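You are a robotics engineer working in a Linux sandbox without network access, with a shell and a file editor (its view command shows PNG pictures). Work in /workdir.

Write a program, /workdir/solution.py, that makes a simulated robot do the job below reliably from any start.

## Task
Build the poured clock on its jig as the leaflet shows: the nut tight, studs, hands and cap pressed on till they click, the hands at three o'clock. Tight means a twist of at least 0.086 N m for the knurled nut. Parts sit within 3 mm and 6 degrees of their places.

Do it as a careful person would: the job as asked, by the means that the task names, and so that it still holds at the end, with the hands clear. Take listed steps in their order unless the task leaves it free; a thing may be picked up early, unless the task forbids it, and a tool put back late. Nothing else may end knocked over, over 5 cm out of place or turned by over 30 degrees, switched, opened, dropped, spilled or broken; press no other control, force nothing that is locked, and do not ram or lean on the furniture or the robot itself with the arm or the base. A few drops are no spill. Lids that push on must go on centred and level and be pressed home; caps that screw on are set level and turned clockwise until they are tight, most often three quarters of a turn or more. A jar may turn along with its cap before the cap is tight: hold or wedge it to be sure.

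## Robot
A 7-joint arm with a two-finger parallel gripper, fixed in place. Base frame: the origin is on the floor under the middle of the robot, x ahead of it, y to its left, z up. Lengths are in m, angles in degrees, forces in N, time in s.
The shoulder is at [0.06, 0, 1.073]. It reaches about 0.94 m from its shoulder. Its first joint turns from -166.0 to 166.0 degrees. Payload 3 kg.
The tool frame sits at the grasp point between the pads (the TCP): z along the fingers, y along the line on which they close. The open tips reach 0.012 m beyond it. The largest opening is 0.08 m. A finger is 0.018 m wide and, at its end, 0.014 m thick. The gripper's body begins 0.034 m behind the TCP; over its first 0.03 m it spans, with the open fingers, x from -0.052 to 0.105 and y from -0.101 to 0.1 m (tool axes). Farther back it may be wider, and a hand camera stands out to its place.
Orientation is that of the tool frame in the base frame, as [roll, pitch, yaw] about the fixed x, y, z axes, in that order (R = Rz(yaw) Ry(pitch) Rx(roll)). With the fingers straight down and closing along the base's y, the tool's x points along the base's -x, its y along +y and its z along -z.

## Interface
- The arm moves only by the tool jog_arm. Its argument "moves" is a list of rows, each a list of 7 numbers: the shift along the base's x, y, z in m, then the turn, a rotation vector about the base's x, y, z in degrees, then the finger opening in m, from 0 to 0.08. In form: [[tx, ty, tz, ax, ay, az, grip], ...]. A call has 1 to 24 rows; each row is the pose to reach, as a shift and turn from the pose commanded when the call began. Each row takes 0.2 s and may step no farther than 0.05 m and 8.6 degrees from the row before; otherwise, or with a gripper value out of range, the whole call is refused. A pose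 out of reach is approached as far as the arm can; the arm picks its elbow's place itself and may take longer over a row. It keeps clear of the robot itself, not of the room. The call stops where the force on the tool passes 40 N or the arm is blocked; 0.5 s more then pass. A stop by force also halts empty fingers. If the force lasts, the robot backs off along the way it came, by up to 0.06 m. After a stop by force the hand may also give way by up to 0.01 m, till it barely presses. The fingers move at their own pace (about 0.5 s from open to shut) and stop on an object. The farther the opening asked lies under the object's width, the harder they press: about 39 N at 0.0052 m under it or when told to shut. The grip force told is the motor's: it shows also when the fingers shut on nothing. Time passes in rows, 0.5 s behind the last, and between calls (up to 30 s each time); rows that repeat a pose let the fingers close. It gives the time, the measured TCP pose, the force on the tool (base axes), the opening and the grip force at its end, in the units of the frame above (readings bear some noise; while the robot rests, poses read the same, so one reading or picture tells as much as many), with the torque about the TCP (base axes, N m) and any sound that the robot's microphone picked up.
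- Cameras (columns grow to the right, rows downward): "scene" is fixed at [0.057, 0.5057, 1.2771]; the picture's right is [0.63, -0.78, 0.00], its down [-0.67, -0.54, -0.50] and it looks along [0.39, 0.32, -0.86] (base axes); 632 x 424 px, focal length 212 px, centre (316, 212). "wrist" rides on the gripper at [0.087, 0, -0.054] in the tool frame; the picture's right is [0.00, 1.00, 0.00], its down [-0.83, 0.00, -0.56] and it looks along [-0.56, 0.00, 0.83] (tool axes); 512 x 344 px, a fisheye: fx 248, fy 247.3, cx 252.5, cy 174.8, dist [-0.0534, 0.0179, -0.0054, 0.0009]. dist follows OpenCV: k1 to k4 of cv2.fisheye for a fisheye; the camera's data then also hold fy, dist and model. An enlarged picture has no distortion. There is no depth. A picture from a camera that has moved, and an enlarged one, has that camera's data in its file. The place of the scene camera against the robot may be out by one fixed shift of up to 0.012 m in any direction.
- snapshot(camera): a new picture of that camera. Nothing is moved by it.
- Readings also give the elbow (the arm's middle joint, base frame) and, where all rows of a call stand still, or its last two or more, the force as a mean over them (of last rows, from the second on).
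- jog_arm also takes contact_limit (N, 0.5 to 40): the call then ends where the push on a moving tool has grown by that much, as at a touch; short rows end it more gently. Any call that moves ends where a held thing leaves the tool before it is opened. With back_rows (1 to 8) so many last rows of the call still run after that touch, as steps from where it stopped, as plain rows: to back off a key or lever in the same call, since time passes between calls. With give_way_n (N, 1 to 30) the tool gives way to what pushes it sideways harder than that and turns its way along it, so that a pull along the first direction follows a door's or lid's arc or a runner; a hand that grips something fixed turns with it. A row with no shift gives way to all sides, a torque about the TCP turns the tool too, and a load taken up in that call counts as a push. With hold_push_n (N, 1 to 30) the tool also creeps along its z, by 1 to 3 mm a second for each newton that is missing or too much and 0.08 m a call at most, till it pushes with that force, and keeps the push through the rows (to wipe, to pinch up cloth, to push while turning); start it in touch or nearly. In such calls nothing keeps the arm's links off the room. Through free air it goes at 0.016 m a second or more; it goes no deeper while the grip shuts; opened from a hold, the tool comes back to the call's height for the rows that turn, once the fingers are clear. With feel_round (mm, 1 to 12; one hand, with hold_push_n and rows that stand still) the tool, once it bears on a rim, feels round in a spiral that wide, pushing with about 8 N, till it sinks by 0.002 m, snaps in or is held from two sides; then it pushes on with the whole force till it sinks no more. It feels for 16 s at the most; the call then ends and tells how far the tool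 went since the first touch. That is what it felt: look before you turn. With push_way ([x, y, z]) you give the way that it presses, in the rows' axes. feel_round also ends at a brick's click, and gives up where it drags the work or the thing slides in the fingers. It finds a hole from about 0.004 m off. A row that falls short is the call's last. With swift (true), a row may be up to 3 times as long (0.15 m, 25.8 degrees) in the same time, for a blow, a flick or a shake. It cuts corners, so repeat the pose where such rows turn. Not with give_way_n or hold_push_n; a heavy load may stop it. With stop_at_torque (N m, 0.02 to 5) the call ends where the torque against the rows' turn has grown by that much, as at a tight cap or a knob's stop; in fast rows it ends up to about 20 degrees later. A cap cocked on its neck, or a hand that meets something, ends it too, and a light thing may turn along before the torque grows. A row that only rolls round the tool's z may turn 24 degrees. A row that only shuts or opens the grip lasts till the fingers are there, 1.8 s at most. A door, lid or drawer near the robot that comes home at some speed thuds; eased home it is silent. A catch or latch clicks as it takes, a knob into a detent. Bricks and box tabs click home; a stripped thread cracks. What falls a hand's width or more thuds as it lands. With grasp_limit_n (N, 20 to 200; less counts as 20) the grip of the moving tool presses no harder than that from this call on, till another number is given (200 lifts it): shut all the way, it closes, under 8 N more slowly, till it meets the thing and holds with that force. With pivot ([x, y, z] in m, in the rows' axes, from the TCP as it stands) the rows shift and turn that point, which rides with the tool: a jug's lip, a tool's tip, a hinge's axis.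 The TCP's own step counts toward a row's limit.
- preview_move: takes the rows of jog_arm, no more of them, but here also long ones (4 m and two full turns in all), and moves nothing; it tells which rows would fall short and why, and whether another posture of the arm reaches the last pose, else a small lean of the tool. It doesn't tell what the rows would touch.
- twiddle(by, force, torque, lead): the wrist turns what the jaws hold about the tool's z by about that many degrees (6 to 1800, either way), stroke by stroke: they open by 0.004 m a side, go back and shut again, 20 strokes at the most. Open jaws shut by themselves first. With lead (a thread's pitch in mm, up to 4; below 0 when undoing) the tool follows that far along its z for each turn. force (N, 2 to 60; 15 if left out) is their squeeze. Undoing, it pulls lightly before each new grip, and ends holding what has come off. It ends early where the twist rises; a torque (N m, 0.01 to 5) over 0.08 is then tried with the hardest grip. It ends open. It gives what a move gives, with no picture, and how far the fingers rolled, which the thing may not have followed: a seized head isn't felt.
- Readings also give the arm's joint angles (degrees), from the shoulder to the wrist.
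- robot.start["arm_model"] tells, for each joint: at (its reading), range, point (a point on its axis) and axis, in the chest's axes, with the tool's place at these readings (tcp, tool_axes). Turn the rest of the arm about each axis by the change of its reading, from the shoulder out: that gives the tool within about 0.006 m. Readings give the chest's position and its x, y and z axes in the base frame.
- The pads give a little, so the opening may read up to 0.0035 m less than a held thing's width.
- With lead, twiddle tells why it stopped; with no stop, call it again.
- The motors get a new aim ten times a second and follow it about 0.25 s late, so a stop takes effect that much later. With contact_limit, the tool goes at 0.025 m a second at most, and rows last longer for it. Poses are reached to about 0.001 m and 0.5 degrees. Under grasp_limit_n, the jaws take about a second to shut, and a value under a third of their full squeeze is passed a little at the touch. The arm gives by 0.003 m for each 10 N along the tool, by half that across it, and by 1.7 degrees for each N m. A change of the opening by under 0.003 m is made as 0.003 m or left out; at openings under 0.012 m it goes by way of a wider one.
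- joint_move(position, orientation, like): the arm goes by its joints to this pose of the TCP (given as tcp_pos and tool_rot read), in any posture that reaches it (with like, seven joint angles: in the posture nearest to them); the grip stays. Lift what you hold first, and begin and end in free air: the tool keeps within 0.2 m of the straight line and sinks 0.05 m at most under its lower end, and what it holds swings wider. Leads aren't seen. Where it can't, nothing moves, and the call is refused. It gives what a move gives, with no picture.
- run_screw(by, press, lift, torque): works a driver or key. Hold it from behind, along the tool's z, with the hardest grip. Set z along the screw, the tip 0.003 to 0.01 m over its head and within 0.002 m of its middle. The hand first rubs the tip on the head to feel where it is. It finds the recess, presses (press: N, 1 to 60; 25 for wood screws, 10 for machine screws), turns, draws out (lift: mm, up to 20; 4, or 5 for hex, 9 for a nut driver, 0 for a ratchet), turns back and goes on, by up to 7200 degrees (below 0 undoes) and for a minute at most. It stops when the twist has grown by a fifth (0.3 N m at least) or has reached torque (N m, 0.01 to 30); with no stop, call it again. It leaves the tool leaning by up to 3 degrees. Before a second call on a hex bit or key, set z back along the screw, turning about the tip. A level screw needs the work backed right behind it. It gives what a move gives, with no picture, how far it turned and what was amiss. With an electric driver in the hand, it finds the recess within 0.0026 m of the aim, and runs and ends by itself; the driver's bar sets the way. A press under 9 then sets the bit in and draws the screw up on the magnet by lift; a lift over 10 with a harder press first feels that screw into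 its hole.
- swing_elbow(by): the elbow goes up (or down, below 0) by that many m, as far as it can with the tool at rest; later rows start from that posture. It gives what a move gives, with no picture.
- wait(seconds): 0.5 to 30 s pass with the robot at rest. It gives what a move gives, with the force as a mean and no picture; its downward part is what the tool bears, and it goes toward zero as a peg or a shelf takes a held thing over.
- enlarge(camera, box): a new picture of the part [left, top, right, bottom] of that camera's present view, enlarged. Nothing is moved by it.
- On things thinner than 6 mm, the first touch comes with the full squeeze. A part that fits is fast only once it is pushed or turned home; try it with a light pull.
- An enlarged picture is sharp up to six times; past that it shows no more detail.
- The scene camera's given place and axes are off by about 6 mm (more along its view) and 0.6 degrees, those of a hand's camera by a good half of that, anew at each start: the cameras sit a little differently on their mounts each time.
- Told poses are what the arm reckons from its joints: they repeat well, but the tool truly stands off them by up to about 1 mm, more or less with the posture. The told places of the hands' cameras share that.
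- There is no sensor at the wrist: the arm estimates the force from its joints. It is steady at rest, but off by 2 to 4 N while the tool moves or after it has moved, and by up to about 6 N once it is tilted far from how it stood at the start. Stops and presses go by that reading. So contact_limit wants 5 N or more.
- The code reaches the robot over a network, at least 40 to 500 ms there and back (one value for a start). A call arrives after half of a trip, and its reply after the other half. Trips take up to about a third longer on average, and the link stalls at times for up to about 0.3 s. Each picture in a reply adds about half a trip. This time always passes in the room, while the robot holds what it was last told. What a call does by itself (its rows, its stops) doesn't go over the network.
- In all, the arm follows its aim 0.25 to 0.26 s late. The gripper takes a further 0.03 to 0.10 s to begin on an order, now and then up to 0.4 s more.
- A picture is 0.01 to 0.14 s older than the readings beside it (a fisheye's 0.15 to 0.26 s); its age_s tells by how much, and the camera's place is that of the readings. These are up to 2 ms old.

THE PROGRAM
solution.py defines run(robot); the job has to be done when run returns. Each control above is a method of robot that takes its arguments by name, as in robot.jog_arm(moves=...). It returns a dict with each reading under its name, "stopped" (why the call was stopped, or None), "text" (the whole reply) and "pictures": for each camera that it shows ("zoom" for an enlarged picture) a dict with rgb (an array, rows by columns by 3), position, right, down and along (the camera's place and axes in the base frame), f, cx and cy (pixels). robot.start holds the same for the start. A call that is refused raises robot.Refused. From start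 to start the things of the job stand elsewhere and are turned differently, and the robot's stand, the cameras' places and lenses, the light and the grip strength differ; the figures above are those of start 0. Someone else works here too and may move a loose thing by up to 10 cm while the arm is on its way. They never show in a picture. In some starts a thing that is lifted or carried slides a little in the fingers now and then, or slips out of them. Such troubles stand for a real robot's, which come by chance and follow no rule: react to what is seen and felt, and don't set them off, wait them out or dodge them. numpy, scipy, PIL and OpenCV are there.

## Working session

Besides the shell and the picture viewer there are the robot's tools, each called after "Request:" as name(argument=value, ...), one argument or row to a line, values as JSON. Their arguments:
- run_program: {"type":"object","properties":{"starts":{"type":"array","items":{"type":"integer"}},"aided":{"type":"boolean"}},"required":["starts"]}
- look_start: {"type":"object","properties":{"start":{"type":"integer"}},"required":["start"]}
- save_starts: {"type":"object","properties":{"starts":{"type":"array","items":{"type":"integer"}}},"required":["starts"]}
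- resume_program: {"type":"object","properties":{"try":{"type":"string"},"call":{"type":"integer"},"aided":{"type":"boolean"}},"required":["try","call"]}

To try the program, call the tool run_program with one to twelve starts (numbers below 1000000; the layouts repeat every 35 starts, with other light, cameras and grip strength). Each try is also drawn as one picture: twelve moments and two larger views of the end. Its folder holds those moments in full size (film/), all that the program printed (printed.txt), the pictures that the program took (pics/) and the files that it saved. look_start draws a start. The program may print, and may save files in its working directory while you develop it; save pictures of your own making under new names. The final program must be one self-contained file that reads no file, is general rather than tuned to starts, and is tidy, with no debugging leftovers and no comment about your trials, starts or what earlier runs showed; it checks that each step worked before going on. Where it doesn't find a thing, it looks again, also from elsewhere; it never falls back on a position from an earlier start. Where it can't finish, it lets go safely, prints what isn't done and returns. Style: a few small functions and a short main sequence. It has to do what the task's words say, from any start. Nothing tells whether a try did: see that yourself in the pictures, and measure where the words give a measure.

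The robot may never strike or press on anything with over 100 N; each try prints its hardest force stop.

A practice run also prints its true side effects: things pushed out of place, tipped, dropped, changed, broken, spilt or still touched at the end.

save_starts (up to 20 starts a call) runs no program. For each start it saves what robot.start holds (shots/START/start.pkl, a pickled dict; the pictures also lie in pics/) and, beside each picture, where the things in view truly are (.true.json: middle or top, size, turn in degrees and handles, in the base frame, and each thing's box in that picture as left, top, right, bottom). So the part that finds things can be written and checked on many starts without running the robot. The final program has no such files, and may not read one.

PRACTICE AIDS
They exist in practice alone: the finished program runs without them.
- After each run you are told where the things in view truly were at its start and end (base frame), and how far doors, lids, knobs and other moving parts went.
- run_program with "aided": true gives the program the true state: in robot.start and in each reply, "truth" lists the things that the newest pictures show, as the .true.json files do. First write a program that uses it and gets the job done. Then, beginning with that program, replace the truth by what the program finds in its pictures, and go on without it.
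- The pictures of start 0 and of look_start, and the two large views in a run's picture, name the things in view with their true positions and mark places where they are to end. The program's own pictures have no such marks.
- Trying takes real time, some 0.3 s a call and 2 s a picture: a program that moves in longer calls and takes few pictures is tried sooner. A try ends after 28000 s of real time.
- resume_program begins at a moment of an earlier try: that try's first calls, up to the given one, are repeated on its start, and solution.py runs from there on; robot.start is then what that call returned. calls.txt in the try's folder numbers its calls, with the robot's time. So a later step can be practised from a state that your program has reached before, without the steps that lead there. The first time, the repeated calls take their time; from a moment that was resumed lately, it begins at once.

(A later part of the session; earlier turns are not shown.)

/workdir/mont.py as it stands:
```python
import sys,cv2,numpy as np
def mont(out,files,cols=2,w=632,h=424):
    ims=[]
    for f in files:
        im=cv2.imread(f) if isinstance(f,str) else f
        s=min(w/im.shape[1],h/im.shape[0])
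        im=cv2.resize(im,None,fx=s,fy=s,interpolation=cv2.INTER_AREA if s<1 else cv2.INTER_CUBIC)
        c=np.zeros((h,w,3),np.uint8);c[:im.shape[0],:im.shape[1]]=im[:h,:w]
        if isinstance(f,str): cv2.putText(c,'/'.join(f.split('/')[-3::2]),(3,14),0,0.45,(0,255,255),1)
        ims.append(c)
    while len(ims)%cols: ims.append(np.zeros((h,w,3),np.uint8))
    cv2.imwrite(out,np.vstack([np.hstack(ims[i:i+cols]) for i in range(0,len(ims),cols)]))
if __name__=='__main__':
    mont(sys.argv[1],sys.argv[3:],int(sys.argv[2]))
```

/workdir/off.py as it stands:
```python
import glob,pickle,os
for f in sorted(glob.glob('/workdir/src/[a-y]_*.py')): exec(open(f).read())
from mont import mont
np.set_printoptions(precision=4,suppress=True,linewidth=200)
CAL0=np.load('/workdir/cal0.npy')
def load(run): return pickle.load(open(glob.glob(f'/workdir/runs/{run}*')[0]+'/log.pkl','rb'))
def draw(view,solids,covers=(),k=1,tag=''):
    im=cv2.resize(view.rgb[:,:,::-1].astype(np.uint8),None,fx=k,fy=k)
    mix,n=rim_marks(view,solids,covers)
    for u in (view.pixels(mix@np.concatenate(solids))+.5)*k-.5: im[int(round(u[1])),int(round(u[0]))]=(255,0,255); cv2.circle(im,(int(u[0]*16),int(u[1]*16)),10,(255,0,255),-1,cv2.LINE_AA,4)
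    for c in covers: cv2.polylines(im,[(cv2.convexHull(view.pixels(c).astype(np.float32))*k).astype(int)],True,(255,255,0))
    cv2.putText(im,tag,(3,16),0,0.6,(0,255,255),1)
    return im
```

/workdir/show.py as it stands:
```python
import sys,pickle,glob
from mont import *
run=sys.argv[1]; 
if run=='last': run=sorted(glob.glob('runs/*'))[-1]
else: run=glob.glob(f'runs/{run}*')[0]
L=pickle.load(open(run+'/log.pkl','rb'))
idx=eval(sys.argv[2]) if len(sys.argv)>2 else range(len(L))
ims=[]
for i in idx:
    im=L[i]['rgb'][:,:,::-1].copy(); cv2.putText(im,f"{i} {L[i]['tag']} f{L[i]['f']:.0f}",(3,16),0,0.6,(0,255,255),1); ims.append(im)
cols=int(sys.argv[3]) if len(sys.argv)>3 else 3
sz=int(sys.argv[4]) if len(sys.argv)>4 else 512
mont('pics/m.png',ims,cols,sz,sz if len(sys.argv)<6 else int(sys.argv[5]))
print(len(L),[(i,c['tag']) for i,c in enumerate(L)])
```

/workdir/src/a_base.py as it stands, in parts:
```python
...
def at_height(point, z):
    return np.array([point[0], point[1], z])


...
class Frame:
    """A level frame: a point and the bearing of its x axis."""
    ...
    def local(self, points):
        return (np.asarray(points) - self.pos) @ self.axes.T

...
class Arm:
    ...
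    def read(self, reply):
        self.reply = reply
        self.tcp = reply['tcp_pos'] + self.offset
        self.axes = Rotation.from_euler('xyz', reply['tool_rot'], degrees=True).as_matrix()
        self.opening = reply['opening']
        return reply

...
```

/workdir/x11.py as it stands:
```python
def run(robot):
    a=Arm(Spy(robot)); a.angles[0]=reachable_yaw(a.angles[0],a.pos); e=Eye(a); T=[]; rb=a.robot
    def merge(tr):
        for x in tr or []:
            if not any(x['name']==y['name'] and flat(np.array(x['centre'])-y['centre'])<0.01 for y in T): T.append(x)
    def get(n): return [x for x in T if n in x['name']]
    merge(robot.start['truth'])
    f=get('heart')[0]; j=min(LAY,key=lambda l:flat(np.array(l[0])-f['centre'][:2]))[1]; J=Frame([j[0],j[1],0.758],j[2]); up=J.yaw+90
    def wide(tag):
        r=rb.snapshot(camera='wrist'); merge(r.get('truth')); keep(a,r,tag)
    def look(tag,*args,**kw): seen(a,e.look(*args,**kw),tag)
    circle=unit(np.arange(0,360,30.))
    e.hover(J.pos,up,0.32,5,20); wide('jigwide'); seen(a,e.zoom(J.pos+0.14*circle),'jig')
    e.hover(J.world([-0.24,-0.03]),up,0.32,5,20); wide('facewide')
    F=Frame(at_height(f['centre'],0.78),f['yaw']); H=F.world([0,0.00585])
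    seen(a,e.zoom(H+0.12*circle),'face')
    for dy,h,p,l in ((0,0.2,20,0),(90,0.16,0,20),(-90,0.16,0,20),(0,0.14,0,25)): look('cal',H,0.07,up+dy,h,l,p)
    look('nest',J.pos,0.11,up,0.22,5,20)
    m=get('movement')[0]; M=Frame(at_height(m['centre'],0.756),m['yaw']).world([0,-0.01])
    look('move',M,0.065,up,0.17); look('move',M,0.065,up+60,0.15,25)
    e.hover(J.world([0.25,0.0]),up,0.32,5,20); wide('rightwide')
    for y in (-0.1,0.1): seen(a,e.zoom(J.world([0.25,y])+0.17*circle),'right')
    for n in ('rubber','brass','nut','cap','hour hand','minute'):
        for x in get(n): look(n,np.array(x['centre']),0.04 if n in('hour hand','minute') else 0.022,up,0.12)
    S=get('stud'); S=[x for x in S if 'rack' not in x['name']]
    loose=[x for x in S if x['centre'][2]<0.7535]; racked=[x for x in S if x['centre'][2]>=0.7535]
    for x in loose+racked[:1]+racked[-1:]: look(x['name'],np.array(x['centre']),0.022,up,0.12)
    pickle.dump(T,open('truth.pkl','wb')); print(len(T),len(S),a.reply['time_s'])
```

View /workdir/start0/pics/000_scene.png

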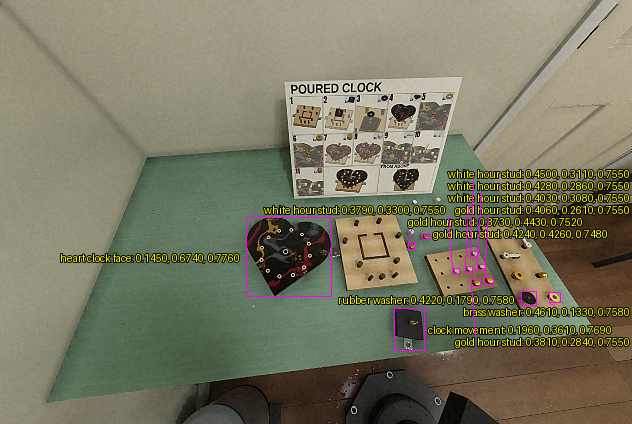

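```bash
cd /workdir; python3 show.py 023_start8 "range(16)" 4 450; ls runs; ls shots/0 shots/0/pics; cat shots/0/pics/*scene*.true.json | head -c 3000
```

```text
25 [(0, 'jigwide'), (1, 'jig'), (2, 'facewide'), (3, 'face'), (4, 'cal'), (5, 'cal'), (6, 'cal'), (7, 'cal'), (8, 'nest'), (9, 'move'), (10, 'move'), (11, 'rightwide'), (12, 'right'), (13, 'right'), (14, 'rubber'), (15, 'brass'), (16, 'nut'), (17, 'gold hour stud'), (18, 'white hour stud'), (19, 'white hour stud'), (20, 'white hour stud'), (21, 'white hour stud'), (22, 'white hour stud'), (23, 'gold hour stud'), (24, 'white hour stud')]
001_start0
003_start17
004_start0
005_start0
006_start0
007_start0
008_start0
009_start0
010_start0
011_start0
012_start0
013_start0
014_start0
015_start0
016_start0
017_start0
018_start0
019_start0
020_start0
021_start0
022_start0
023_start1
023_start11
023_start13
023_start17
023_start5
023_start8
024_start0
shots/0:
pics
start.pkl

shots/0/pics:
000_scene.json
000_scene.png
000_scene.true.json
000_wrist.json
000_wrist.png
000_wrist.true.json
{"time_s": 0.0, "things": [{"name": "clock movement", "centre": [0.196, 0.361, 0.769], "size": [0.056, 0.076, 0.058], "yaw": 120.0, "tilt": 0, "foot_top_z": [0.74, 0.798], "box": [394, 308, 424, 350]}, {"name": "heart clock face", "centre": [0.145, 0.674, 0.776], "size": [0.213, 0.195, 0.008], "yaw": -61.0, "tilt": 0, "foot_top_z": [0.772, 0.78], "box": [246, 217, 331, 296]}, {"name": "rubber washer", "centre": [0.422, 0.179, 0.758], "size": [0.028, 0.028, 0.003], "yaw": 131.0, "tilt": 0, "foot_top_z": [0.757, 0.76], "box": [521, 291, 536, 305]}, {"name": "brass washer", "centre": [0.461, 0.133, 0.758], "size": [0.02, 0.02, 0.002], "yaw": 131.0, "tilt": 0, "foot_top_z": [0.757, 0.759], "box": [549, 292, 560, 302]}, {"name": "gold hour stud",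 "centre": [0.373, 0.443, 0.752], "size": [0.015, 0.015, 0.016], "yaw": -68.0, "tilt": 0, "foot_top_z": [0.744, 0.76], "box": [408, 242, 415, 249]}, {"name": "gold hour stud", "centre": [0.424, 0.426, 0.748], "size": [0.015, 0.015, 0.016], "yaw": -3.0, "tilt": 0, "foot_top_z": [0.74, 0.756], "box": [422, 233, 429, 239]}, {"name": "gold hour stud", "centre": [0.381, 0.284, 0.755], "size": [0.015, 0.015, 0.016], "yaw": 138.0, "tilt": 0, "foot_top_z": [0.747, 0.763], "box": [471, 279, 480, 286]}, {"name": "gold hour stud", "centre": [0.406, 0.261, 0.755], "size": [0.015, 0.015, 0.016], "yaw": 138.0, "tilt": 0, "foot_top_z": [0.747, 0.763], "box": [484, 277, 493, 284]}, {"name": "white hour stud", "centre": [0.411, 0.461, 0.748], "size": [0.012, 0.012, 0.016], "yaw": 143.0, "tilt": 0, "foot_top_z": [0.74, 0.756]}, {"name": "white hour stud", "centre": [0.379, 0.33, 0.755], "size": [0.012, 0.012, 0.016], "yaw": 138.0, "tilt": 0, "foot_top_z": [0.747, 0.763], "box": [452, 268, 459, 274]}, {"name": "white hour stud", "centre": [0.403, 0.308, 0.755], "size": [0.012, 0.012, 0.016], "yaw": 138.0, "tilt": 0, "foot_top_z": [0.747, 0.763], "box": [465, 266, 472, 272]}, {"name": "white hour stud", "centre": [0.428, 0.286, 0.755], "size": [0.012, 0.012, 0.016], "yaw": 138.0, "tilt": 0, "foot_top_z": [0.747, 0.763], "box": [477, 264, 485, 270]}, {"name": "white hour stud", "centre": [0.516, 0.438, 0.748], "size": [0.012, 0.012, 0.016], "yaw": -48.0, "tilt": 0, "foot_top_z": [0.74, 0.756]}, {"name": "white hour stud", "centre": [0.505, 0.496, 0.748], "size": [0.012, 0.012, 0.016], "yaw": -2.0, "tilt": 0, "foot_top_z": [0.74, 0.756]}, {"name": "white hour stud", "centre": [0.557, 0.446, 0.748], "size": [0.012, 0.012, 0.016], "yaw": 76.0, "tilt": 0, "foot_top_z": [0.74, 0.756]}, {"name": "white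 hour stud", "centre": [0.45, 0.311, 0.755], "size": [0.012, 0.012, 0.016], "yaw": 138.0, "tilt": 0, "foot_top_z": [0.747, 0.763], "box": [470, 251, 477, 257]}]}
```

View /workdir/pics/m.png

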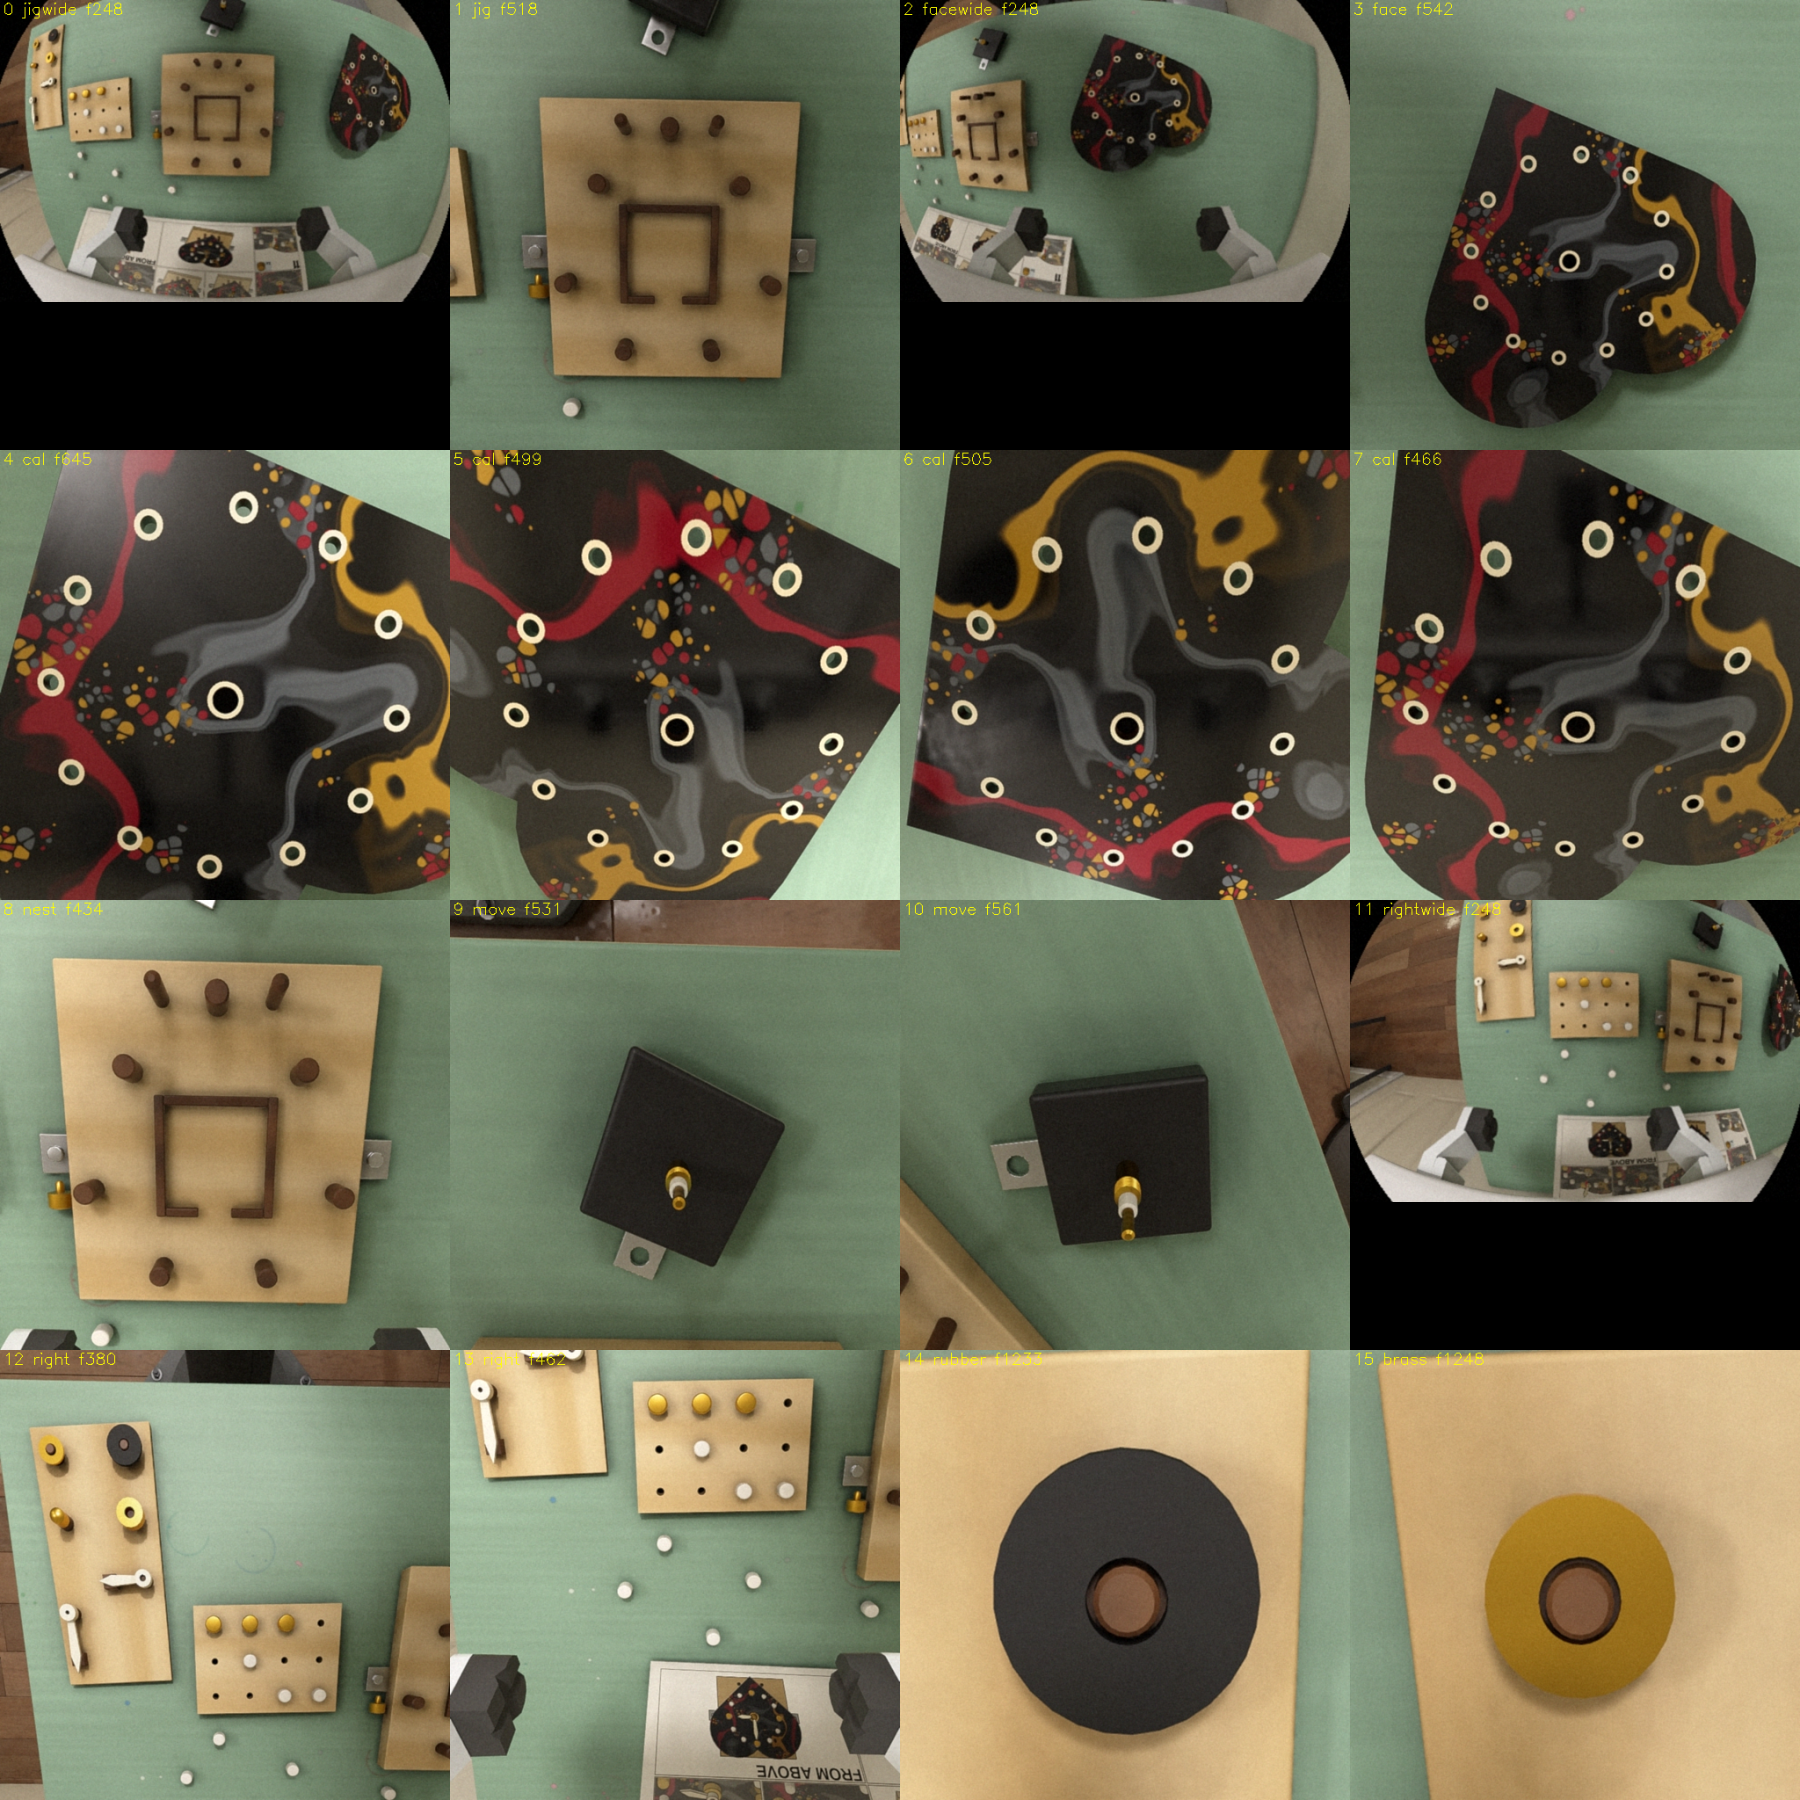

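```bash
cd /workdir; cat > v1.py <<'E'
exec(open('off.py').read())
ims=[]
for r in ('023_start8','023_start17','023_start13','023_start1'):
    L=pickle.load(open(f'runs/{r}/log.pkl','rb'))
    for c in L:
        if c['tag'] in('nut','cap','hour hand','minute') or 'stud' in c['tag']:
            im=c['rgb'][:,:,::-1].copy(); cv2.putText(im,r[9:]+' '+c['tag'],(3,30),0,1,(0,0,255),2); ims.append(im)
mont('pics/m.png',ims,8,240,240); print(len(ims))
E
python3 v1.py; cat lay.py; python3 - <<'E'
import pickle,json,numpy as np
exec(open('/workdir/src/a_base.py').read())
lay=pickle.load(open('/workdir/lay.pkl','rb'))
for s in range(20):
    T=[]
    for c in('scene','wrist'):
        for x in json.load(open(f'/workdir/shots/{s}/pics/000_{c}.true.json'))['things']:
            if not any(np.allclose(x['centre'],y['centre'],atol=0.002) for y in T): T.append(x)
    J=Frame(at_height(lay[s]['J'],0),lay[s]['jy'])
    print(s,[ (x['name'][:1],*np.round(J.local(np.array(x['centre']))*1000).astype(int).tolist(),x['tilt'],x['foot_top_z'][0]) for x in T if 'stud' in x['name'] and x['foot_top_z'][0]<0.7465], sum('stud' in x['name'] for x in T), [x['name'] for x in T if 'stud' not in x['name']])
E
```

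```text
41
from geo import *
import json
from mont import mont
ims=[];out={}
for s in range(20):
    d=pickle.load(open(f'shots/{s}/start.pkl','rb')); c=d['pictures']['scene']; T=json.load(open(f'shots/{s}/pics/000_scene.true.json'))['things']
    f=[t for t in T if 'heart' in t['name']][0]; rw=[t for t in T if 'rubber' in t['name']][0]
    C=(np.array(f['centre'])+rw['centre'])/2; C[2]=0.756; yaw=rw['yaw']-180
    im,X=rect(c,C,0.6,0.002,yaw=yaw); v=cv2.GaussianBlur(im,(0,0),1).astype(float)+1
    wood=((v[...,0]-v[...,1])/v.sum(2)>0.01)&((v[...,1]-v[...,2])/v.sum(2)>0.05)&(v[...,0]>90)
    wood=cv2.morphologyEx(wood.astype(np.uint8),cv2.MORPH_CLOSE,np.ones((3,3)))
    best=None
    for k in cv2.findContours(wood,cv2.RETR_EXTERNAL,cv2.CHAIN_APPROX_SIMPLE)[0]:
        (x,y),(w,h),a=cv2.minAreaRect(k); e=abs(min(w,h)*2-170)+abs(max(w,h)*2-190)+np.hypot(x-280,y-290)*0.3
        if best is None or e<best[0]: best=(e,x,y,(a+45)%90-45,cv2.boxPoints(((x,y),(w,h),a)))
    J=X[int(best[2]),int(best[1])]; jy=yaw-best[3]; im=im[:,:,::-1].copy(); cv2.polylines(im,[best[4].astype(int)],True,(0,0,255))
    Rz=Rot.from_euler('z',jy,degrees=True).as_matrix(); b=((np.array([0.06,0,0])-J)@Rz)[:2]
    cv2.putText(im,str(s),(5,130),0,1,(0,255,255),2); ims.append(im[100:500])
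    mv=[t for t in T if 'movement' in t['name']][0]
    print(s,'jig',J[:2].round(3),round(jy),'face rel',((np.array(f['centre'])-J)@Rz)[:2].round(3),round((f['yaw']-jy+180)%360-180),'base rel',b.round(3),'mv',((np.array(mv['centre'])-J)@Rz)[:2].round(3),'rw',((np.array(rw['centre'])-J)@Rz)[:2].round(3),round(yaw-jy))
    out[s]=dict(J=J,jy=jy,F=np.array(f['centre']),fy=f['yaw'],model=d['arm_model'],q=d['joint angles'])
pickle.dump(out,open('lay.pkl','wb')); mont('pics/m.png',ims,4,480,320)
0 [('g', 102, -1, 0, 0.744), ('g', 151, 23, 0, 0.74), ('w', 117, 39, 0, 0.74), ('w', 207, 96, 0, 0.74), ('w', 159, 130, 0, 0.74), ('w', 231, 131, 0, 0.74)] 12 ['clock movement', 'heart clock face', 'rubber washer', 'brass washer']
1 [('g', 99, 1, 0, 0.744), ('g', 145, -74, 0, 0.74)] 4 ['clock movement', 'heart clock face', 'rubber washer', 'brass washer', 'knurled nut', 'hour hand', 'minute hand', 'centre cap']
2 [('s', 198, -54, 0, 0.74)] 5 ['clock movement', 'heart clock face', 'rubber washer', 'brass washer', 'knurled nut', 'hour hand', 'minute hand', 'centre cap', 'parts board']
3 [('g', 79, -47, 0, 0.74), ('s', 185, -53, 0, 0.74)] 5 ['clock movement', 'heart clock face', 'rubber washer', 'brass washer', 'knurled nut', 'hour hand', 'minute hand', 'centre cap', 'parts board']
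4 [('g', 129, -74, 0, 0.74), ('w', 198, 88, 0, 0.74), ('w', 156, 95, 0, 0.74), ('w', 122, 43, 0, 0.74), ('w', 60, 146, 0, 0.74)] 10 ['clock movement', 'heart clock face', 'rubber washer', 'brass washer', 'knurled nut', 'hour hand']
5 [('w', 21, 117, 0, 0.74), ('w', 167, 80, 0, 0.74), ('w', 208, 95, 0, 0.74), ('w', 243, 92, 0, 0.74), ('w', 105, 130, 0, 0.74), ('w', 75, 131, 0, 0.74), ('w', 170, 134, 0, 0.74)] 11 ['clock movement', 'heart clock face', 'rubber washer', 'brass washer', 'knurled nut']
6 [('g', 130, -147, 0, 0.74), ('g', 123, -50, 0, 0.74)] 4 ['clock movement', 'heart clock face', 'rubber washer', 'brass washer', 'knurled nut', 'hour hand', 'minute hand', 'centre cap', 'face rest']
7 [('g', 88, 26, 0, 0.74), ('s', 191, 16, 0, 0.74)] 4 ['clock movement', 'heart clock face', 'rubber washer', 'brass washer', 'knurled nut', 'hour hand', 'minute hand']
8 [('g', 102, 22, 90, 0.739), ('w', 185, 89, 0, 0.74), ('w', 82, 117, 0, 0.74), ('w', 219, 142, 0, 0.74), ('w', 261, 55, 0, 0.74), ('w', 296, 96, 0, 0.74)] 12 ['clock movement', 'heart clock face', 'rubber washer', 'knurled nut']
9 [('g', 134, 62, 0, 0.74), ('w', 142, 106, 0, 0.74), ('w', 128, 140, 0, 0.74), ('w', 250, 96, 0, 0.74), ('w', 209, 45, 0, 0.74), ('w', 96, 163, 0, 0.74), ('w', 243, 168, 0, 0.74)] 12 ['clock movement', 'heart clock face', 'rubber washer', 'brass washer']
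10 [] 1 ['clock movement', 'heart clock face', 'rubber washer', 'brass washer', 'knurled nut', 'hour hand', 'minute hand', 'centre cap']
11 [('g', 99, -144, 0, 0.74), ('w', 84, 128, 0, 0.74), ('w', 135, 109, 0, 0.74), ('w', 323, 117, 0, 0.74), ('w', 201, 143, 0, 0.74), ('w', 99, 94, 0, 0.74), ('w', 265, 146, 0, 0.74)] 12 ['clock movement', 'heart clock face', 'rubber washer', 'brass washer']
12 [('w', 109, 91, 0, 0.74), ('w', 213, 114, 0, 0.74), ('w', 183, 130, 0, 0.74), ('w', 82, 141, 0, 0.74), ('w', 151, 140, 0, 0.74), ('w', 260, 126, 0, 0.74)] 12 ['clock movement', 'heart clock face', 'rubber washer', 'brass washer']
13 [('g', 105, -60, 0, 0.74), ('g', 178, -145, 0, 0.74), ('g', 198, -71, 0, 0.74), ('w', 99, 27, 11, 0.739), ('w', 83, 99, 0, 0.74), ('w', 148, 101, 0, 0.74)] 12 ['clock movement', 'heart clock face', 'rubber washer', 'brass washer']
14 [('g', 77, 128, 0, 0.74), ('w', 168, 102, 0, 0.74), ('w', 111, 121, 0, 0.74)] 9 ['clock movement', 'heart clock face', 'rubber washer', 'brass washer', 'knurled nut', 'hour hand', 'minute hand']
15 [('g', 211, -48, 0, 0.74), ('g', 254, -92, 0, 0.74), ('w', 204, 110, 0, 0.74), ('w', 112, 133, 0, 0.74), ('w', 250, 125, 0, 0.74), ('w', 169, 127, 0, 0.74)] 12 ['clock movement', 'heart clock face', 'rubber washer', 'brass washer']
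16 [('w', 53, 137, 0, 0.74), ('w', 189, 57, 0, 0.74), ('w', 177, -15, 0, 0.74), ('w', 153, 117, 0, 0.74)] 9 ['clock movement', 'heart clock face', 'rubber washer', 'brass washer', 'knurled nut', 'hour hand', 'minute hand']
17 [('g', 110, -80, 0, 0.74), ('g', 123, -9, 90, 0.739), ('g', 205, -135, 0, 0.74), ('w', 33, 108, 0, 0.74), ('w', 130, 130, 0, 0.74), ('w', 111, 69, 0, 0.74), ('w', 178, 116, 0, 0.74)] 11 ['clock movement', 'heart clock face', 'rubber washer', 'brass washer', 'knurled nut']
18 [('s', 201, 31, 0, 0.74)] 5 ['clock movement', 'heart clock face', 'rubber washer', 'brass washer', 'knurled nut', 'hour hand', 'minute hand', 'centre cap', 'parts board']
19 [('s', 194, -10, 0, 0.74)] 5 ['clock movement', 'heart clock face', 'rubber washer', 'brass washer', 'knurled nut', 'hour hand', 'minute hand']
```

View /workdir/pics/m.png

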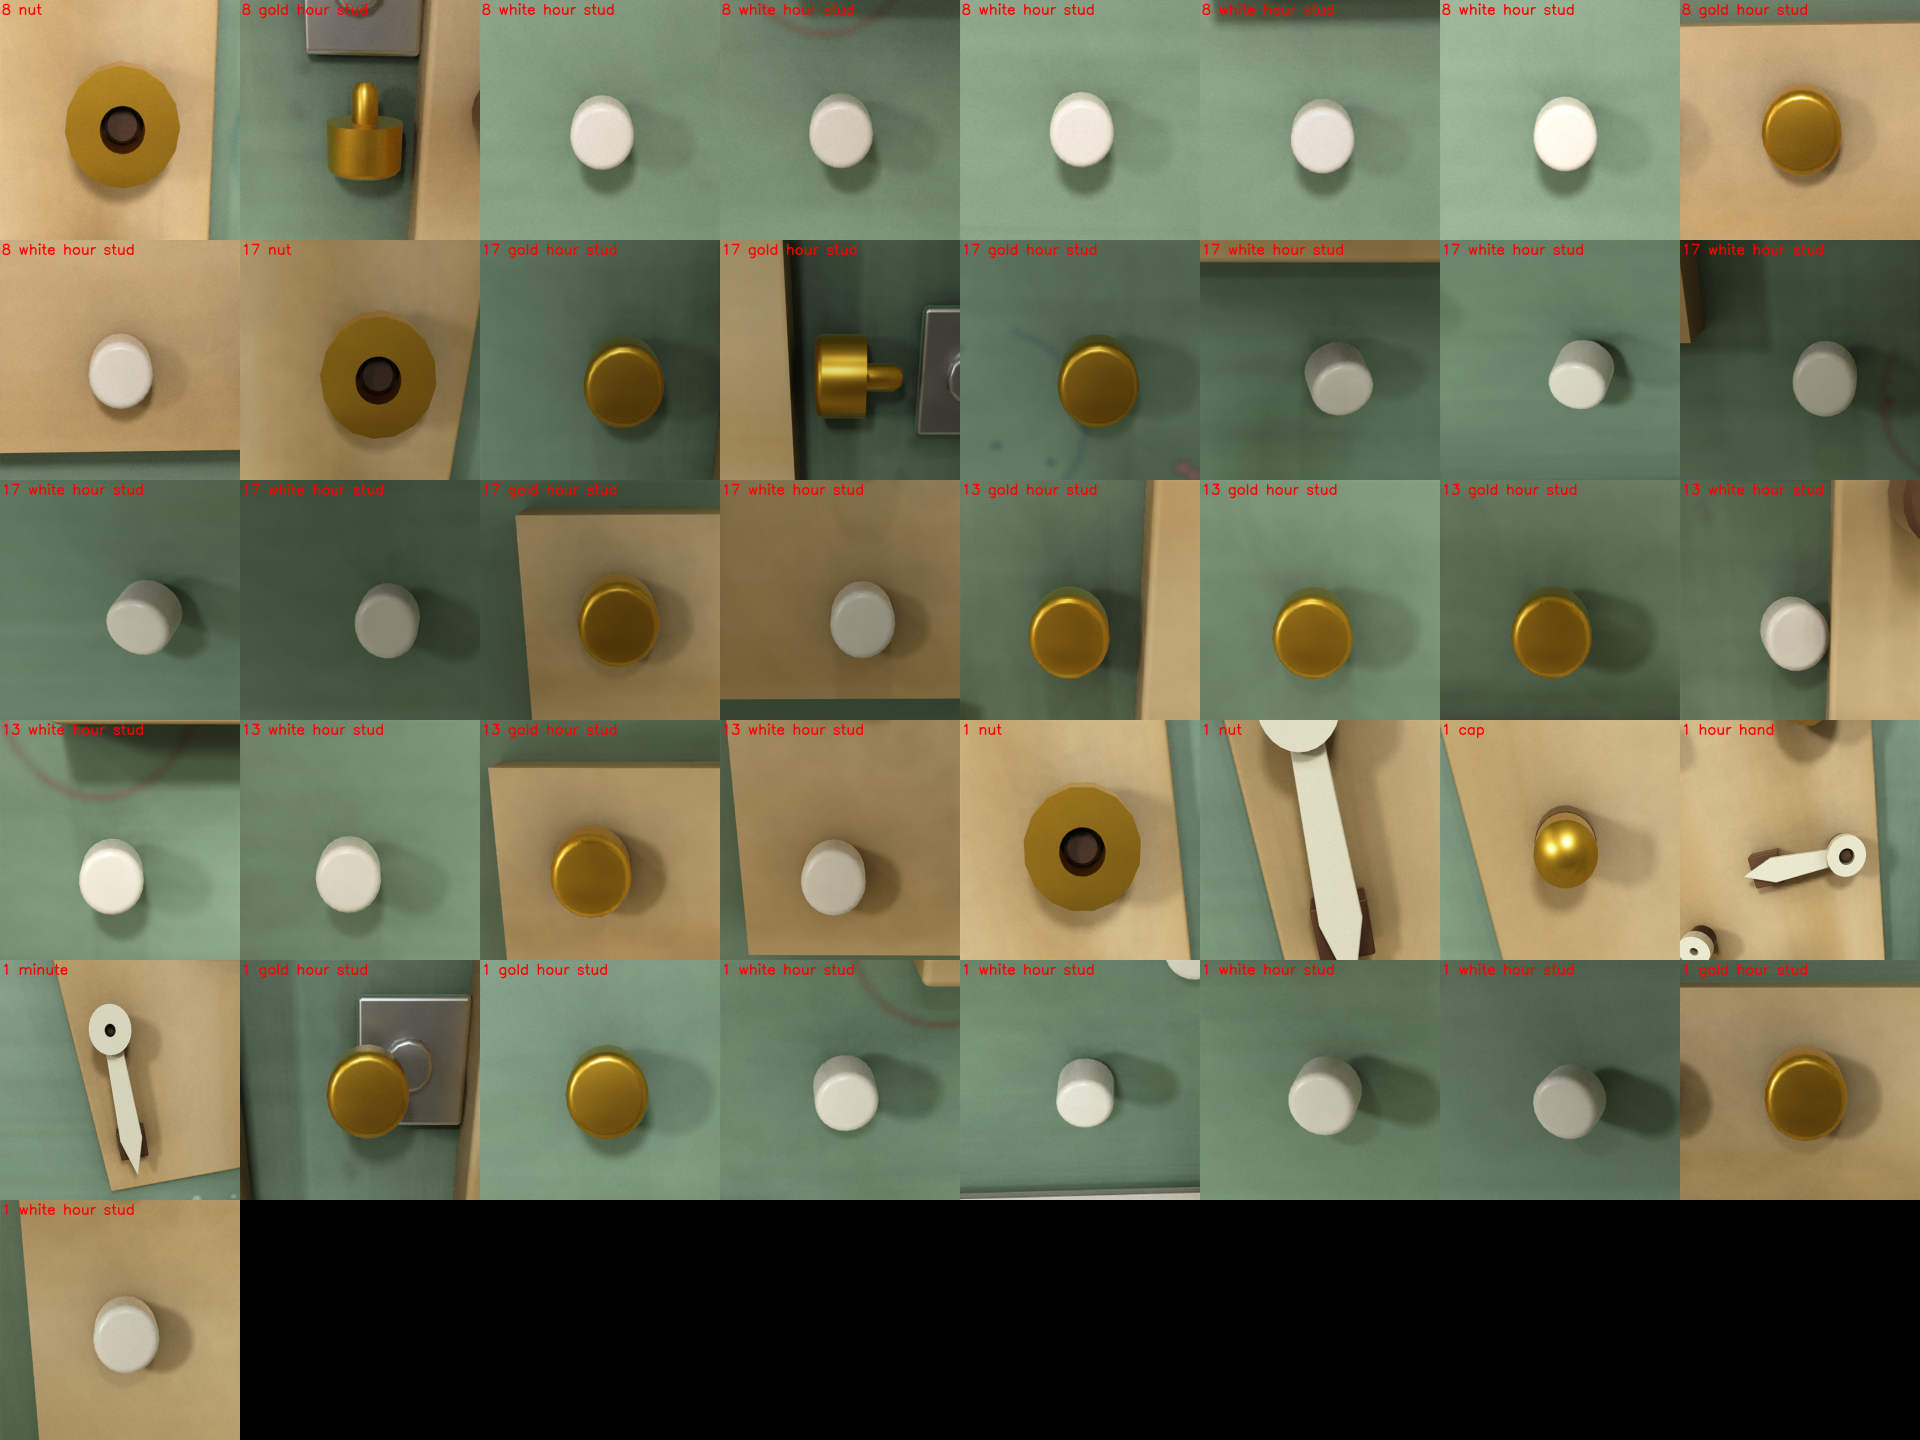

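```bash
cd /workdir; cat x6.py x7.py t2.py t3.py; for r in 016 017 018 019; do echo == $r; cut -c1-330 runs/${r}_start0/printed.txt | grep -v '^      ' | tail -32; done
```

```text
def run(robot):
    a,e=begin(robot); N=('nut','heart'); robot=a.robot
    for k in range(4):
        r=a.read(robot.twiddle(by=1080,force=15,lead=1.0,torque=0.12)); print(r['text'].split('\n')[-4:]); brief(a,'tw'); hand(a,'tw',45,N)
        if r.get('fingers rolled',0)<1000: break
    a.resync(); a.grip=0.034; a.move(rest=1)
def run(robot):
    a,e=begin(robot); N=('nut','heart'); robot=a.robot
    a.move(at_height(a.pos,0.799),grip=0.03,step=0.003,rest=1); hand(a,'tw',45)
    def show(t):
        r=a.reply; T={x['name'][:7]:(x['yaw'],x['foot_top_z'][0]) for x in r['truth'] if x['name'][:5] in('knurl','heart','brass','clock') and 'leaf' not in x['name']}
        print(t,round(bearing(a.axes[:,1])-90,1),a.tcp,r['moment'][2],list(T.values()))
    for t in (0.12,0.12,0.16,0.16,0.2,0.2,0.25,0.3,0.4,0.6):
        a.read(robot.twiddle(by=90,force=15,lead=1.25,torque=t)); show(t)
from off import *
L=load('014')
HEART=np.concatenate([disc(0.0625,-0.004,0.004,at=(s*0.04419,0.02919)) for s in (-1,1)]+[np.array([[0,-0.10339,-0.004],[0,-0.10339,0.004]])])
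ims=[]
for idx in ([0],[1,3],[1,2,3],[5],[6,8],[6,7,8]):
    V=[View(L[i],CAL0) for i in idx]; p,A=V[0].tool()
    B=np.array([-A[:,0]*np.sign(-A[:,0]@np.cross(A[:,2],UP)),A[:,2],A[:,1]*np.sign(A[2,1])]).T
    def model(v): return placed([HEART+[0,0.083,0]],p+B@v[:3],B@turned(*v[3:]))
    v,q=fit(V,model,np.zeros(6),dark,[0.002,0.004,0.001,1,1,5],(0.006,0.003,0.001,0.0006))
    hole=p+B@v[:3]+B@turned(*v[3:])@[0,0.083,0]; R=B@turned(*v[3:])
    print(idx,v[:3]*1e3,v[3:],round(q,2),'hole in hand',(hole-p)@B*1e3,'centre',hole-0.00585*R[:,1],bearing(R[:,0]).round(2))
    if len(idx)==3: ims+=[draw(w,model(v)) for w in V]
mont('pics/m.png',ims,3,512,512)
from off import *
SP=[disc(0.0017,0.8035,0.815),disc(0.00275,0.796,0.8025),disc(0.004,0.787,0.794)]
ims=[]
for run,i in (('013',1),('013',8)):
    v=View(load(run)[i],CAL0)
    m=lambda p: placed([block((-.028,.028),(-.028,.028),(.763,.7735))],[p[0],p[1],0],turned(0,0,p[2]))
    p,q=fit([v],m,[0.3069,0.5192,-45],dark,[0.003,0.003,3]); print(p,q); ims.append(draw(v,m(p)))
    m=lambda p: placed(SP,[p[0],p[1],0])
    p,q=fit([v],m,[0.3069,0.5192],light,[0.003,0.003]); print(p,q); ims.append(draw(v,m(p)))
mont('pics/m.png',ims,2,700,700)
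== 016
brass 139.7 [0.4601 0.1332 0.7678] F [0.05, 0.97, 0.94] M [-0.4, -0.02, -0.22] w 0.0281 0.1 [25, 21, -5, 150, 7, 10, -28] None {}
shut 142.1 [0.46   0.1332 0.7678] F [-0.2, 1.11, 1.02] M [-0.39, -0.01, -0.21] w 0.0191 17.5 [25, 21, -5, 150, 7, 10, -28] None {}
over 149.9 [0.3065 0.5192 0.8354] F [0.0, 0.0, 0.7] M [-0.18, 0.05, -0.03] w 0.0191 17.4 [59, 26, 5, 122, -5, 33, 24] None {}
down 153.8 [0.3068 0.5198 0.7982] F [0.4, -0.1, 0.7] M [-0.2, 0.05, -0.06] w 0.0191 17.5 [60, 31, 4, 121, -6, 29, 24] None {}
nut 164.0 [0.4585 0.211  0.769 ] F [0.5, 0.5, 1.35] M [-0.05, 0.12, 0.06] w 0.03 0.0 [33, 23, -4, 144, 5, 13, -16] None {}
shut 166.5 [0.4585 0.211  0.769 ] F [0.49, 0.44, 1.31] M [-0.03, 0.17, 0.06] w 0.0211 39.1 [33, 23, -4, 144, 5, 13, -16] None {}
over 173.7 [0.3069 0.5194 0.8355] F [-0.7, 0.8, 0.6] M [-0.13, 0.05, -0.17] w 0.0211 39.0 [60, 26, 4, 122, -4, 33, 23] None {}
  # 29 jog_arm 178.6 [0.3074, 0.519, 0.8057] w 0.0211 stopped in row 18: the force on the tool changed by as much as was asked; the commanded pose now lies on the r {}
down 178.6 [0.3067 0.5193 0.8057] F [-0.4, -1.2, 0.7] M [-0.11, 0.06, -0.07] w 0.0211 39.3 [60, 30, 4, 121, -5, 30, 23] stopped in row 18: the force on the tool changed by as much as was asked; the commanded pose now lies on the row's line, as far along as the tool got {'stopped in row 18': "the force on the tool changed by as m
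  # 31 twiddle 206.5 [0.3073, 0.5191, 0.8052] w 0.0343  {'fingers rolled': 360.0, 'strokes': 4}
time_s: 206.5
tcp_pos: [0.3073, 0.5191, 0.8052]
tool_rot: [-179.0, -0.2, -135.5]
force: [-0.3, -0.6, -0.7]
mean force: [-0.34, -0.19, -0.69]
moment: [-0.07, 0.0, -0.12]
opening: 0.0343
grip_force: 0.1
joint angles: [66.9, 29.7, -2.2, 120.8, 0.5, 30.0, 20.1]
elbow: [0.1528, 0.2091, 1.3061]
chest position: [0.0, 0.0001, 1.0731]
chest axes: [[1.0, 0.0, 0.0], [0.0, 1.0, 0.0], [0.0, 0.0, 1.0]]
fingers rolled: 360.0
strokes: 4
tw 206.5 [0.3066 0.5194 0.8052] F [-0.34, -0.19, -0.69] M [-0.07, 0.0, -0.12] w 0.0343 0.1 [67, 30, -2, 121, 0, 30, 20] None {'fingers rolled': 360.0, 'strokes': 4}
== 017
  # 2 twiddle 269.5 [0.3081, 0.5182, 0.8044] w 0.0339  {'fingers rolled': 1020.0, 'strokes': 7}
['chest position: [0.0, 0.0001, 1.0731]', 'chest axes: [[1.0, 0.0, 0.0], [0.0, 1.0, 0.0], [0.0, 0.0, 1.0]]', 'fingers rolled: 1020.0', 'strokes: 7']
tw 269.5 [0.3074 0.5185 0.8044] F [-0.23, 0.23, -0.07] M [-0.05, 0.05, -0.09] w 0.0339 0.1 [97, 35, -32, 120, 33, 34, 119] None {'fingers rolled': 1020.0, 'strokes': 7}
  # 4 twiddle 335.4 [0.3078, 0.5187, 0.8038] w 0.0335 the twist at the wrist rose to the torque asked for {'fingers rolled': 789.0, 'strokes': 7}
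['chest axes: [[1.0, 0.0, 0.0], [0.0, 1.0, 0.0], [0.0, 0.0, 1.0]]', 'fingers rolled: 789.0', 'strokes: 7', 'stopped: the twist at the wrist rose to the torque asked for']
tw 335.4 [0.3071 0.5191 0.8038] F [-0.51, 0.2, 0.06] M [-0.15, -0.05, -0.06] w 0.0335 0.0 [64, 30, 1, 121, -1, 30, 8] the twist at the wrist rose to the torque asked for {'fingers rolled': 789.0, 'strokes': 7}
== 018
free 48.4 48.3 0.04 [(-44.0, 0.758), (-45.0, 0.777), (123.0, 0.785), (126.0, 0.786)]
shut 48.4 48.3 0.11 [(-44.0, 0.758), (-46.0, 0.777), (123.0, 0.785), (126.0, 0.786)]
 46.4 46.6 0.09 [(-46.0, 0.758), (-47.0, 0.777), (121.0, 0.785), (124.0, 0.786)]
 44.4 44.5 0.08 [(-46.0, 0.758), (-47.0, 0.777), (121.0, 0.785), (122.0, 0.786)]
 42.4 42.5 0.0 [(-46.0, 0.758), (-47.0, 0.777), (121.0, 0.785), (120.0, 0.786)]
 40.4 40.5 -0.02 [(-46.0, 0.758), (-47.0, 0.777), (121.0, 0.785), (118.0, 0.786)]
 38.4 38.6 -0.08 [(-46.0, 0.758), (-47.0, 0.777), (121.0, 0.785), (116.0, 0.786)]
 36.4 36.7 0.0 [(-46.0, 0.758), (-47.0, 0.777), (120.0, 0.785), (114.0, 0.786)]
 34.4 34.9 0.03 [(-46.0, 0.758), (-47.0, 0.777), (120.0, 0.785), (112.0, 0.786)]
 32.4 32.7 0.13 [(-46.0, 0.758), (-47.0, 0.777), (120.0, 0.785), (110.0, 0.786)]
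 30.4 30.9 0.07 [(-46.0, 0.758), (-47.0, 0.777), (120.0, 0.785), (108.0, 0.786)]
 28.4 28.8 -0.08 [(-46.0, 0.758), (-47.0, 0.777), (120.0, 0.785), (106.0, 0.786)]
 23.4 23.7 0.1 [(-46.0, 0.758), (-47.0, 0.777), (120.0, 0.785), (102.0, 0.786)]
 18.4 18.9 0.19 [(-46.0, 0.758), (-47.0, 0.777), (120.0, 0.785), (99.0, 0.786)]
 13.4 13.8 0.14 [(-46.0, 0.758), (-48.0, 0.777), (119.0, 0.785), (96.0, 0.786)]
 8.4 8.8 0.14 [(-46.0, 0.758), (-48.0, 0.777), (119.0, 0.785), (94.0, 0.786)]
 3.4 3.8 0.22 [(-46.0, 0.758), (-48.0, 0.777), (119.0, 0.785), (94.0, 0.786)]
 -1.6 -1.2 0.07 [(-46.0, 0.758), (-48.0, 0.777), (119.0, 0.785), (94.0, 0.786)]
 -6.6 -6.4 -0.02 [(-46.0, 0.758), (-47.0, 0.777), (119.0, 0.785), (94.0, 0.786)]
 -11.6 -11.3 -0.14 [(-45.0, 0.758), (-46.0, 0.777), (120.0, 0.785), (95.0, 0.786)]
 -16.6 -16.5 -0.07 [(-46.0, 0.758), (-47.0, 0.777), (119.0, 0.785), (94.0, 0.786)]
 -21.6 -21.2 0.1 [(-46.0, 0.758), (-47.0, 0.777), (119.0, 0.785), (92.0, 0.786)]
 -26.6 -26.2 0.18 [(-46.0, 0.758), (-48.0, 0.777), (119.0, 0.785), (88.0, 0.786)]
 -31.6 -31.0 0.09 [(-46.0, 0.758), (-48.0, 0.777), (119.0, 0.785), (83.0, 0.786)]
 -36.6 -36.1 0.21 [(-46.0, 0.758), (-48.0, 0.777), (118.0, 0.785), (79.0, 0.786)]
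 -41.6 -40.9 0.13 [(-46.0, 0.758), (-48.0, 0.777), (118.0, 0.785), (76.0, 0.786)]
 -46.6 -46.1 0.31 [(-46.0, 0.758), (-48.0, 0.777), (118.0, 0.785), (73.0, 0.787)]
 -51.6 -50.9 0.3 [(-46.0, 0.758), (-48.0, 0.776), (118.0, 0.785), (71.0, 0.787)]
 -56.6 -56.1 0.28 [(-46.0, 0.758), (-48.0, 0.776), (118.0, 0.786), (69.0, 0.787)]
 -61.6 -61.1 0.15 [(-46.0, 0.758), (-48.0, 0.775), (117.0, 0.786), (69.0, 0.787)]
 -66.6 -66.2 0.27 [(-46.0, 0.758), (-48.0, 0.775), (117.0, 0.786), (69.0, 0.787)]
 -71.6 -71.2 0.13 [(-46.0, 0.758), (-48.0, 0.775), (117.0, 0.786), (69.0, 0.787)]
== 019
  # 4 twiddle 350.4 [0.3074, 0.5188, 0.799] w 0.032 the twist at the wrist rose to the torque asked for {'fingers rolled': 2.0, 'strokes': 2}
0.12 51.2 [0.3067 0.5192 0.799 ] 0.0 [(-44.0, 0.758), (-45.0, 0.777), (123.0, 0.785), (119.0, 0.786)]
  # 5 twiddle 361.9 [0.3075, 0.5188, 0.799] w 0.032 the twist at the wrist rose to the torque asked for {'fingers rolled': 3.0, 'strokes': 2}
0.12 45.0 [0.3068 0.5192 0.799 ] -0.04 [(-44.0, 0.758), (-45.0, 0.777), (123.0, 0.785), (113.0, 0.786)]
  # 6 twiddle 373.4 [0.3073, 0.5186, 0.799] w 0.032 the twist at the wrist rose to the torque asked for {'fingers rolled': 2.0, 'strokes': 2}
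0.16 42.4 [0.3066 0.5189 0.799 ] 0.0 [(-45.0, 0.758), (-47.0, 0.777), (121.0, 0.785), (111.0, 0.786)]
  # 7 twiddle 385.1 [0.3071, 0.5186, 0.799] w 0.032 the twist at the wrist rose to the torque asked for {'fingers rolled': 1.0, 'strokes': 2}
0.16 40.9 [0.3064 0.5189 0.799 ] -0.12 [(-46.0, 0.758), (-47.0, 0.777), (121.0, 0.785), (110.0, 0.786)]
  # 8 twiddle 396.7 [0.3068, 0.5186, 0.7989] w 0.032 the twist at the wrist rose to the torque asked for {'fingers rolled': 2.0, 'strokes': 2}
0.2 39.4 [0.3061 0.5189 0.7989] -0.08 [(-46.0, 0.758), (-47.0, 0.777), (121.0, 0.785), (109.0, 0.786)]
  # 9 twiddle 408.2 [0.3069, 0.5186, 0.799] w 0.0316 the twist at the wrist rose to the torque asked for {'fingers rolled': 2.0, 'strokes': 2}
0.2 34.7 [0.3062 0.5189 0.799 ] -0.1 [(-44.0, 0.758), (-45.0, 0.777), (122.0, 0.785), (111.0, 0.786)]
  # 10 twiddle 425.1 [0.3073, 0.5193, 0.7989] w 0.0331 the twist at the wrist rose to the torque asked for {'fingers rolled': 78.0, 'strokes': 2}
0.25 -6.3 [0.3066 0.5196 0.7989] -0.04 [(-46.0, 0.758), (-47.0, 0.777), (120.0, 0.785), (108.0, 0.786)]
  # 11 twiddle 440.5 [0.3081, 0.5189, 0.7993] w 0.032  {'fingers rolled': 90.0, 'strokes': 2}
0.3 -36.5 [0.3074 0.5192 0.7993] -0.16 [(-46.0, 0.758), (-47.0, 0.777), (120.0, 0.785), (107.0, 0.786)]
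  # 12 twiddle 455.5 [0.3081, 0.5184, 0.7995] w 0.0331  {'fingers rolled': 90.0, 'strokes': 2}
0.4 -66.4 [0.3074 0.5187 0.7995] -0.07 [(-46.0, 0.758), (-47.0, 0.777), (119.0, 0.785), (107.0, 0.786)]
  # 13 twiddle 475.7 [0.3086, 0.5184, 0.7995] w 0.0339  {'fingers rolled': 90.0, 'strokes': 2}
0.6 -36.3 [0.3079 0.5187 0.7995] -0.05 [(-46.0, 0.758), (-47.0, 0.777), (119.0, 0.785), (106.0, 0.786)]
```

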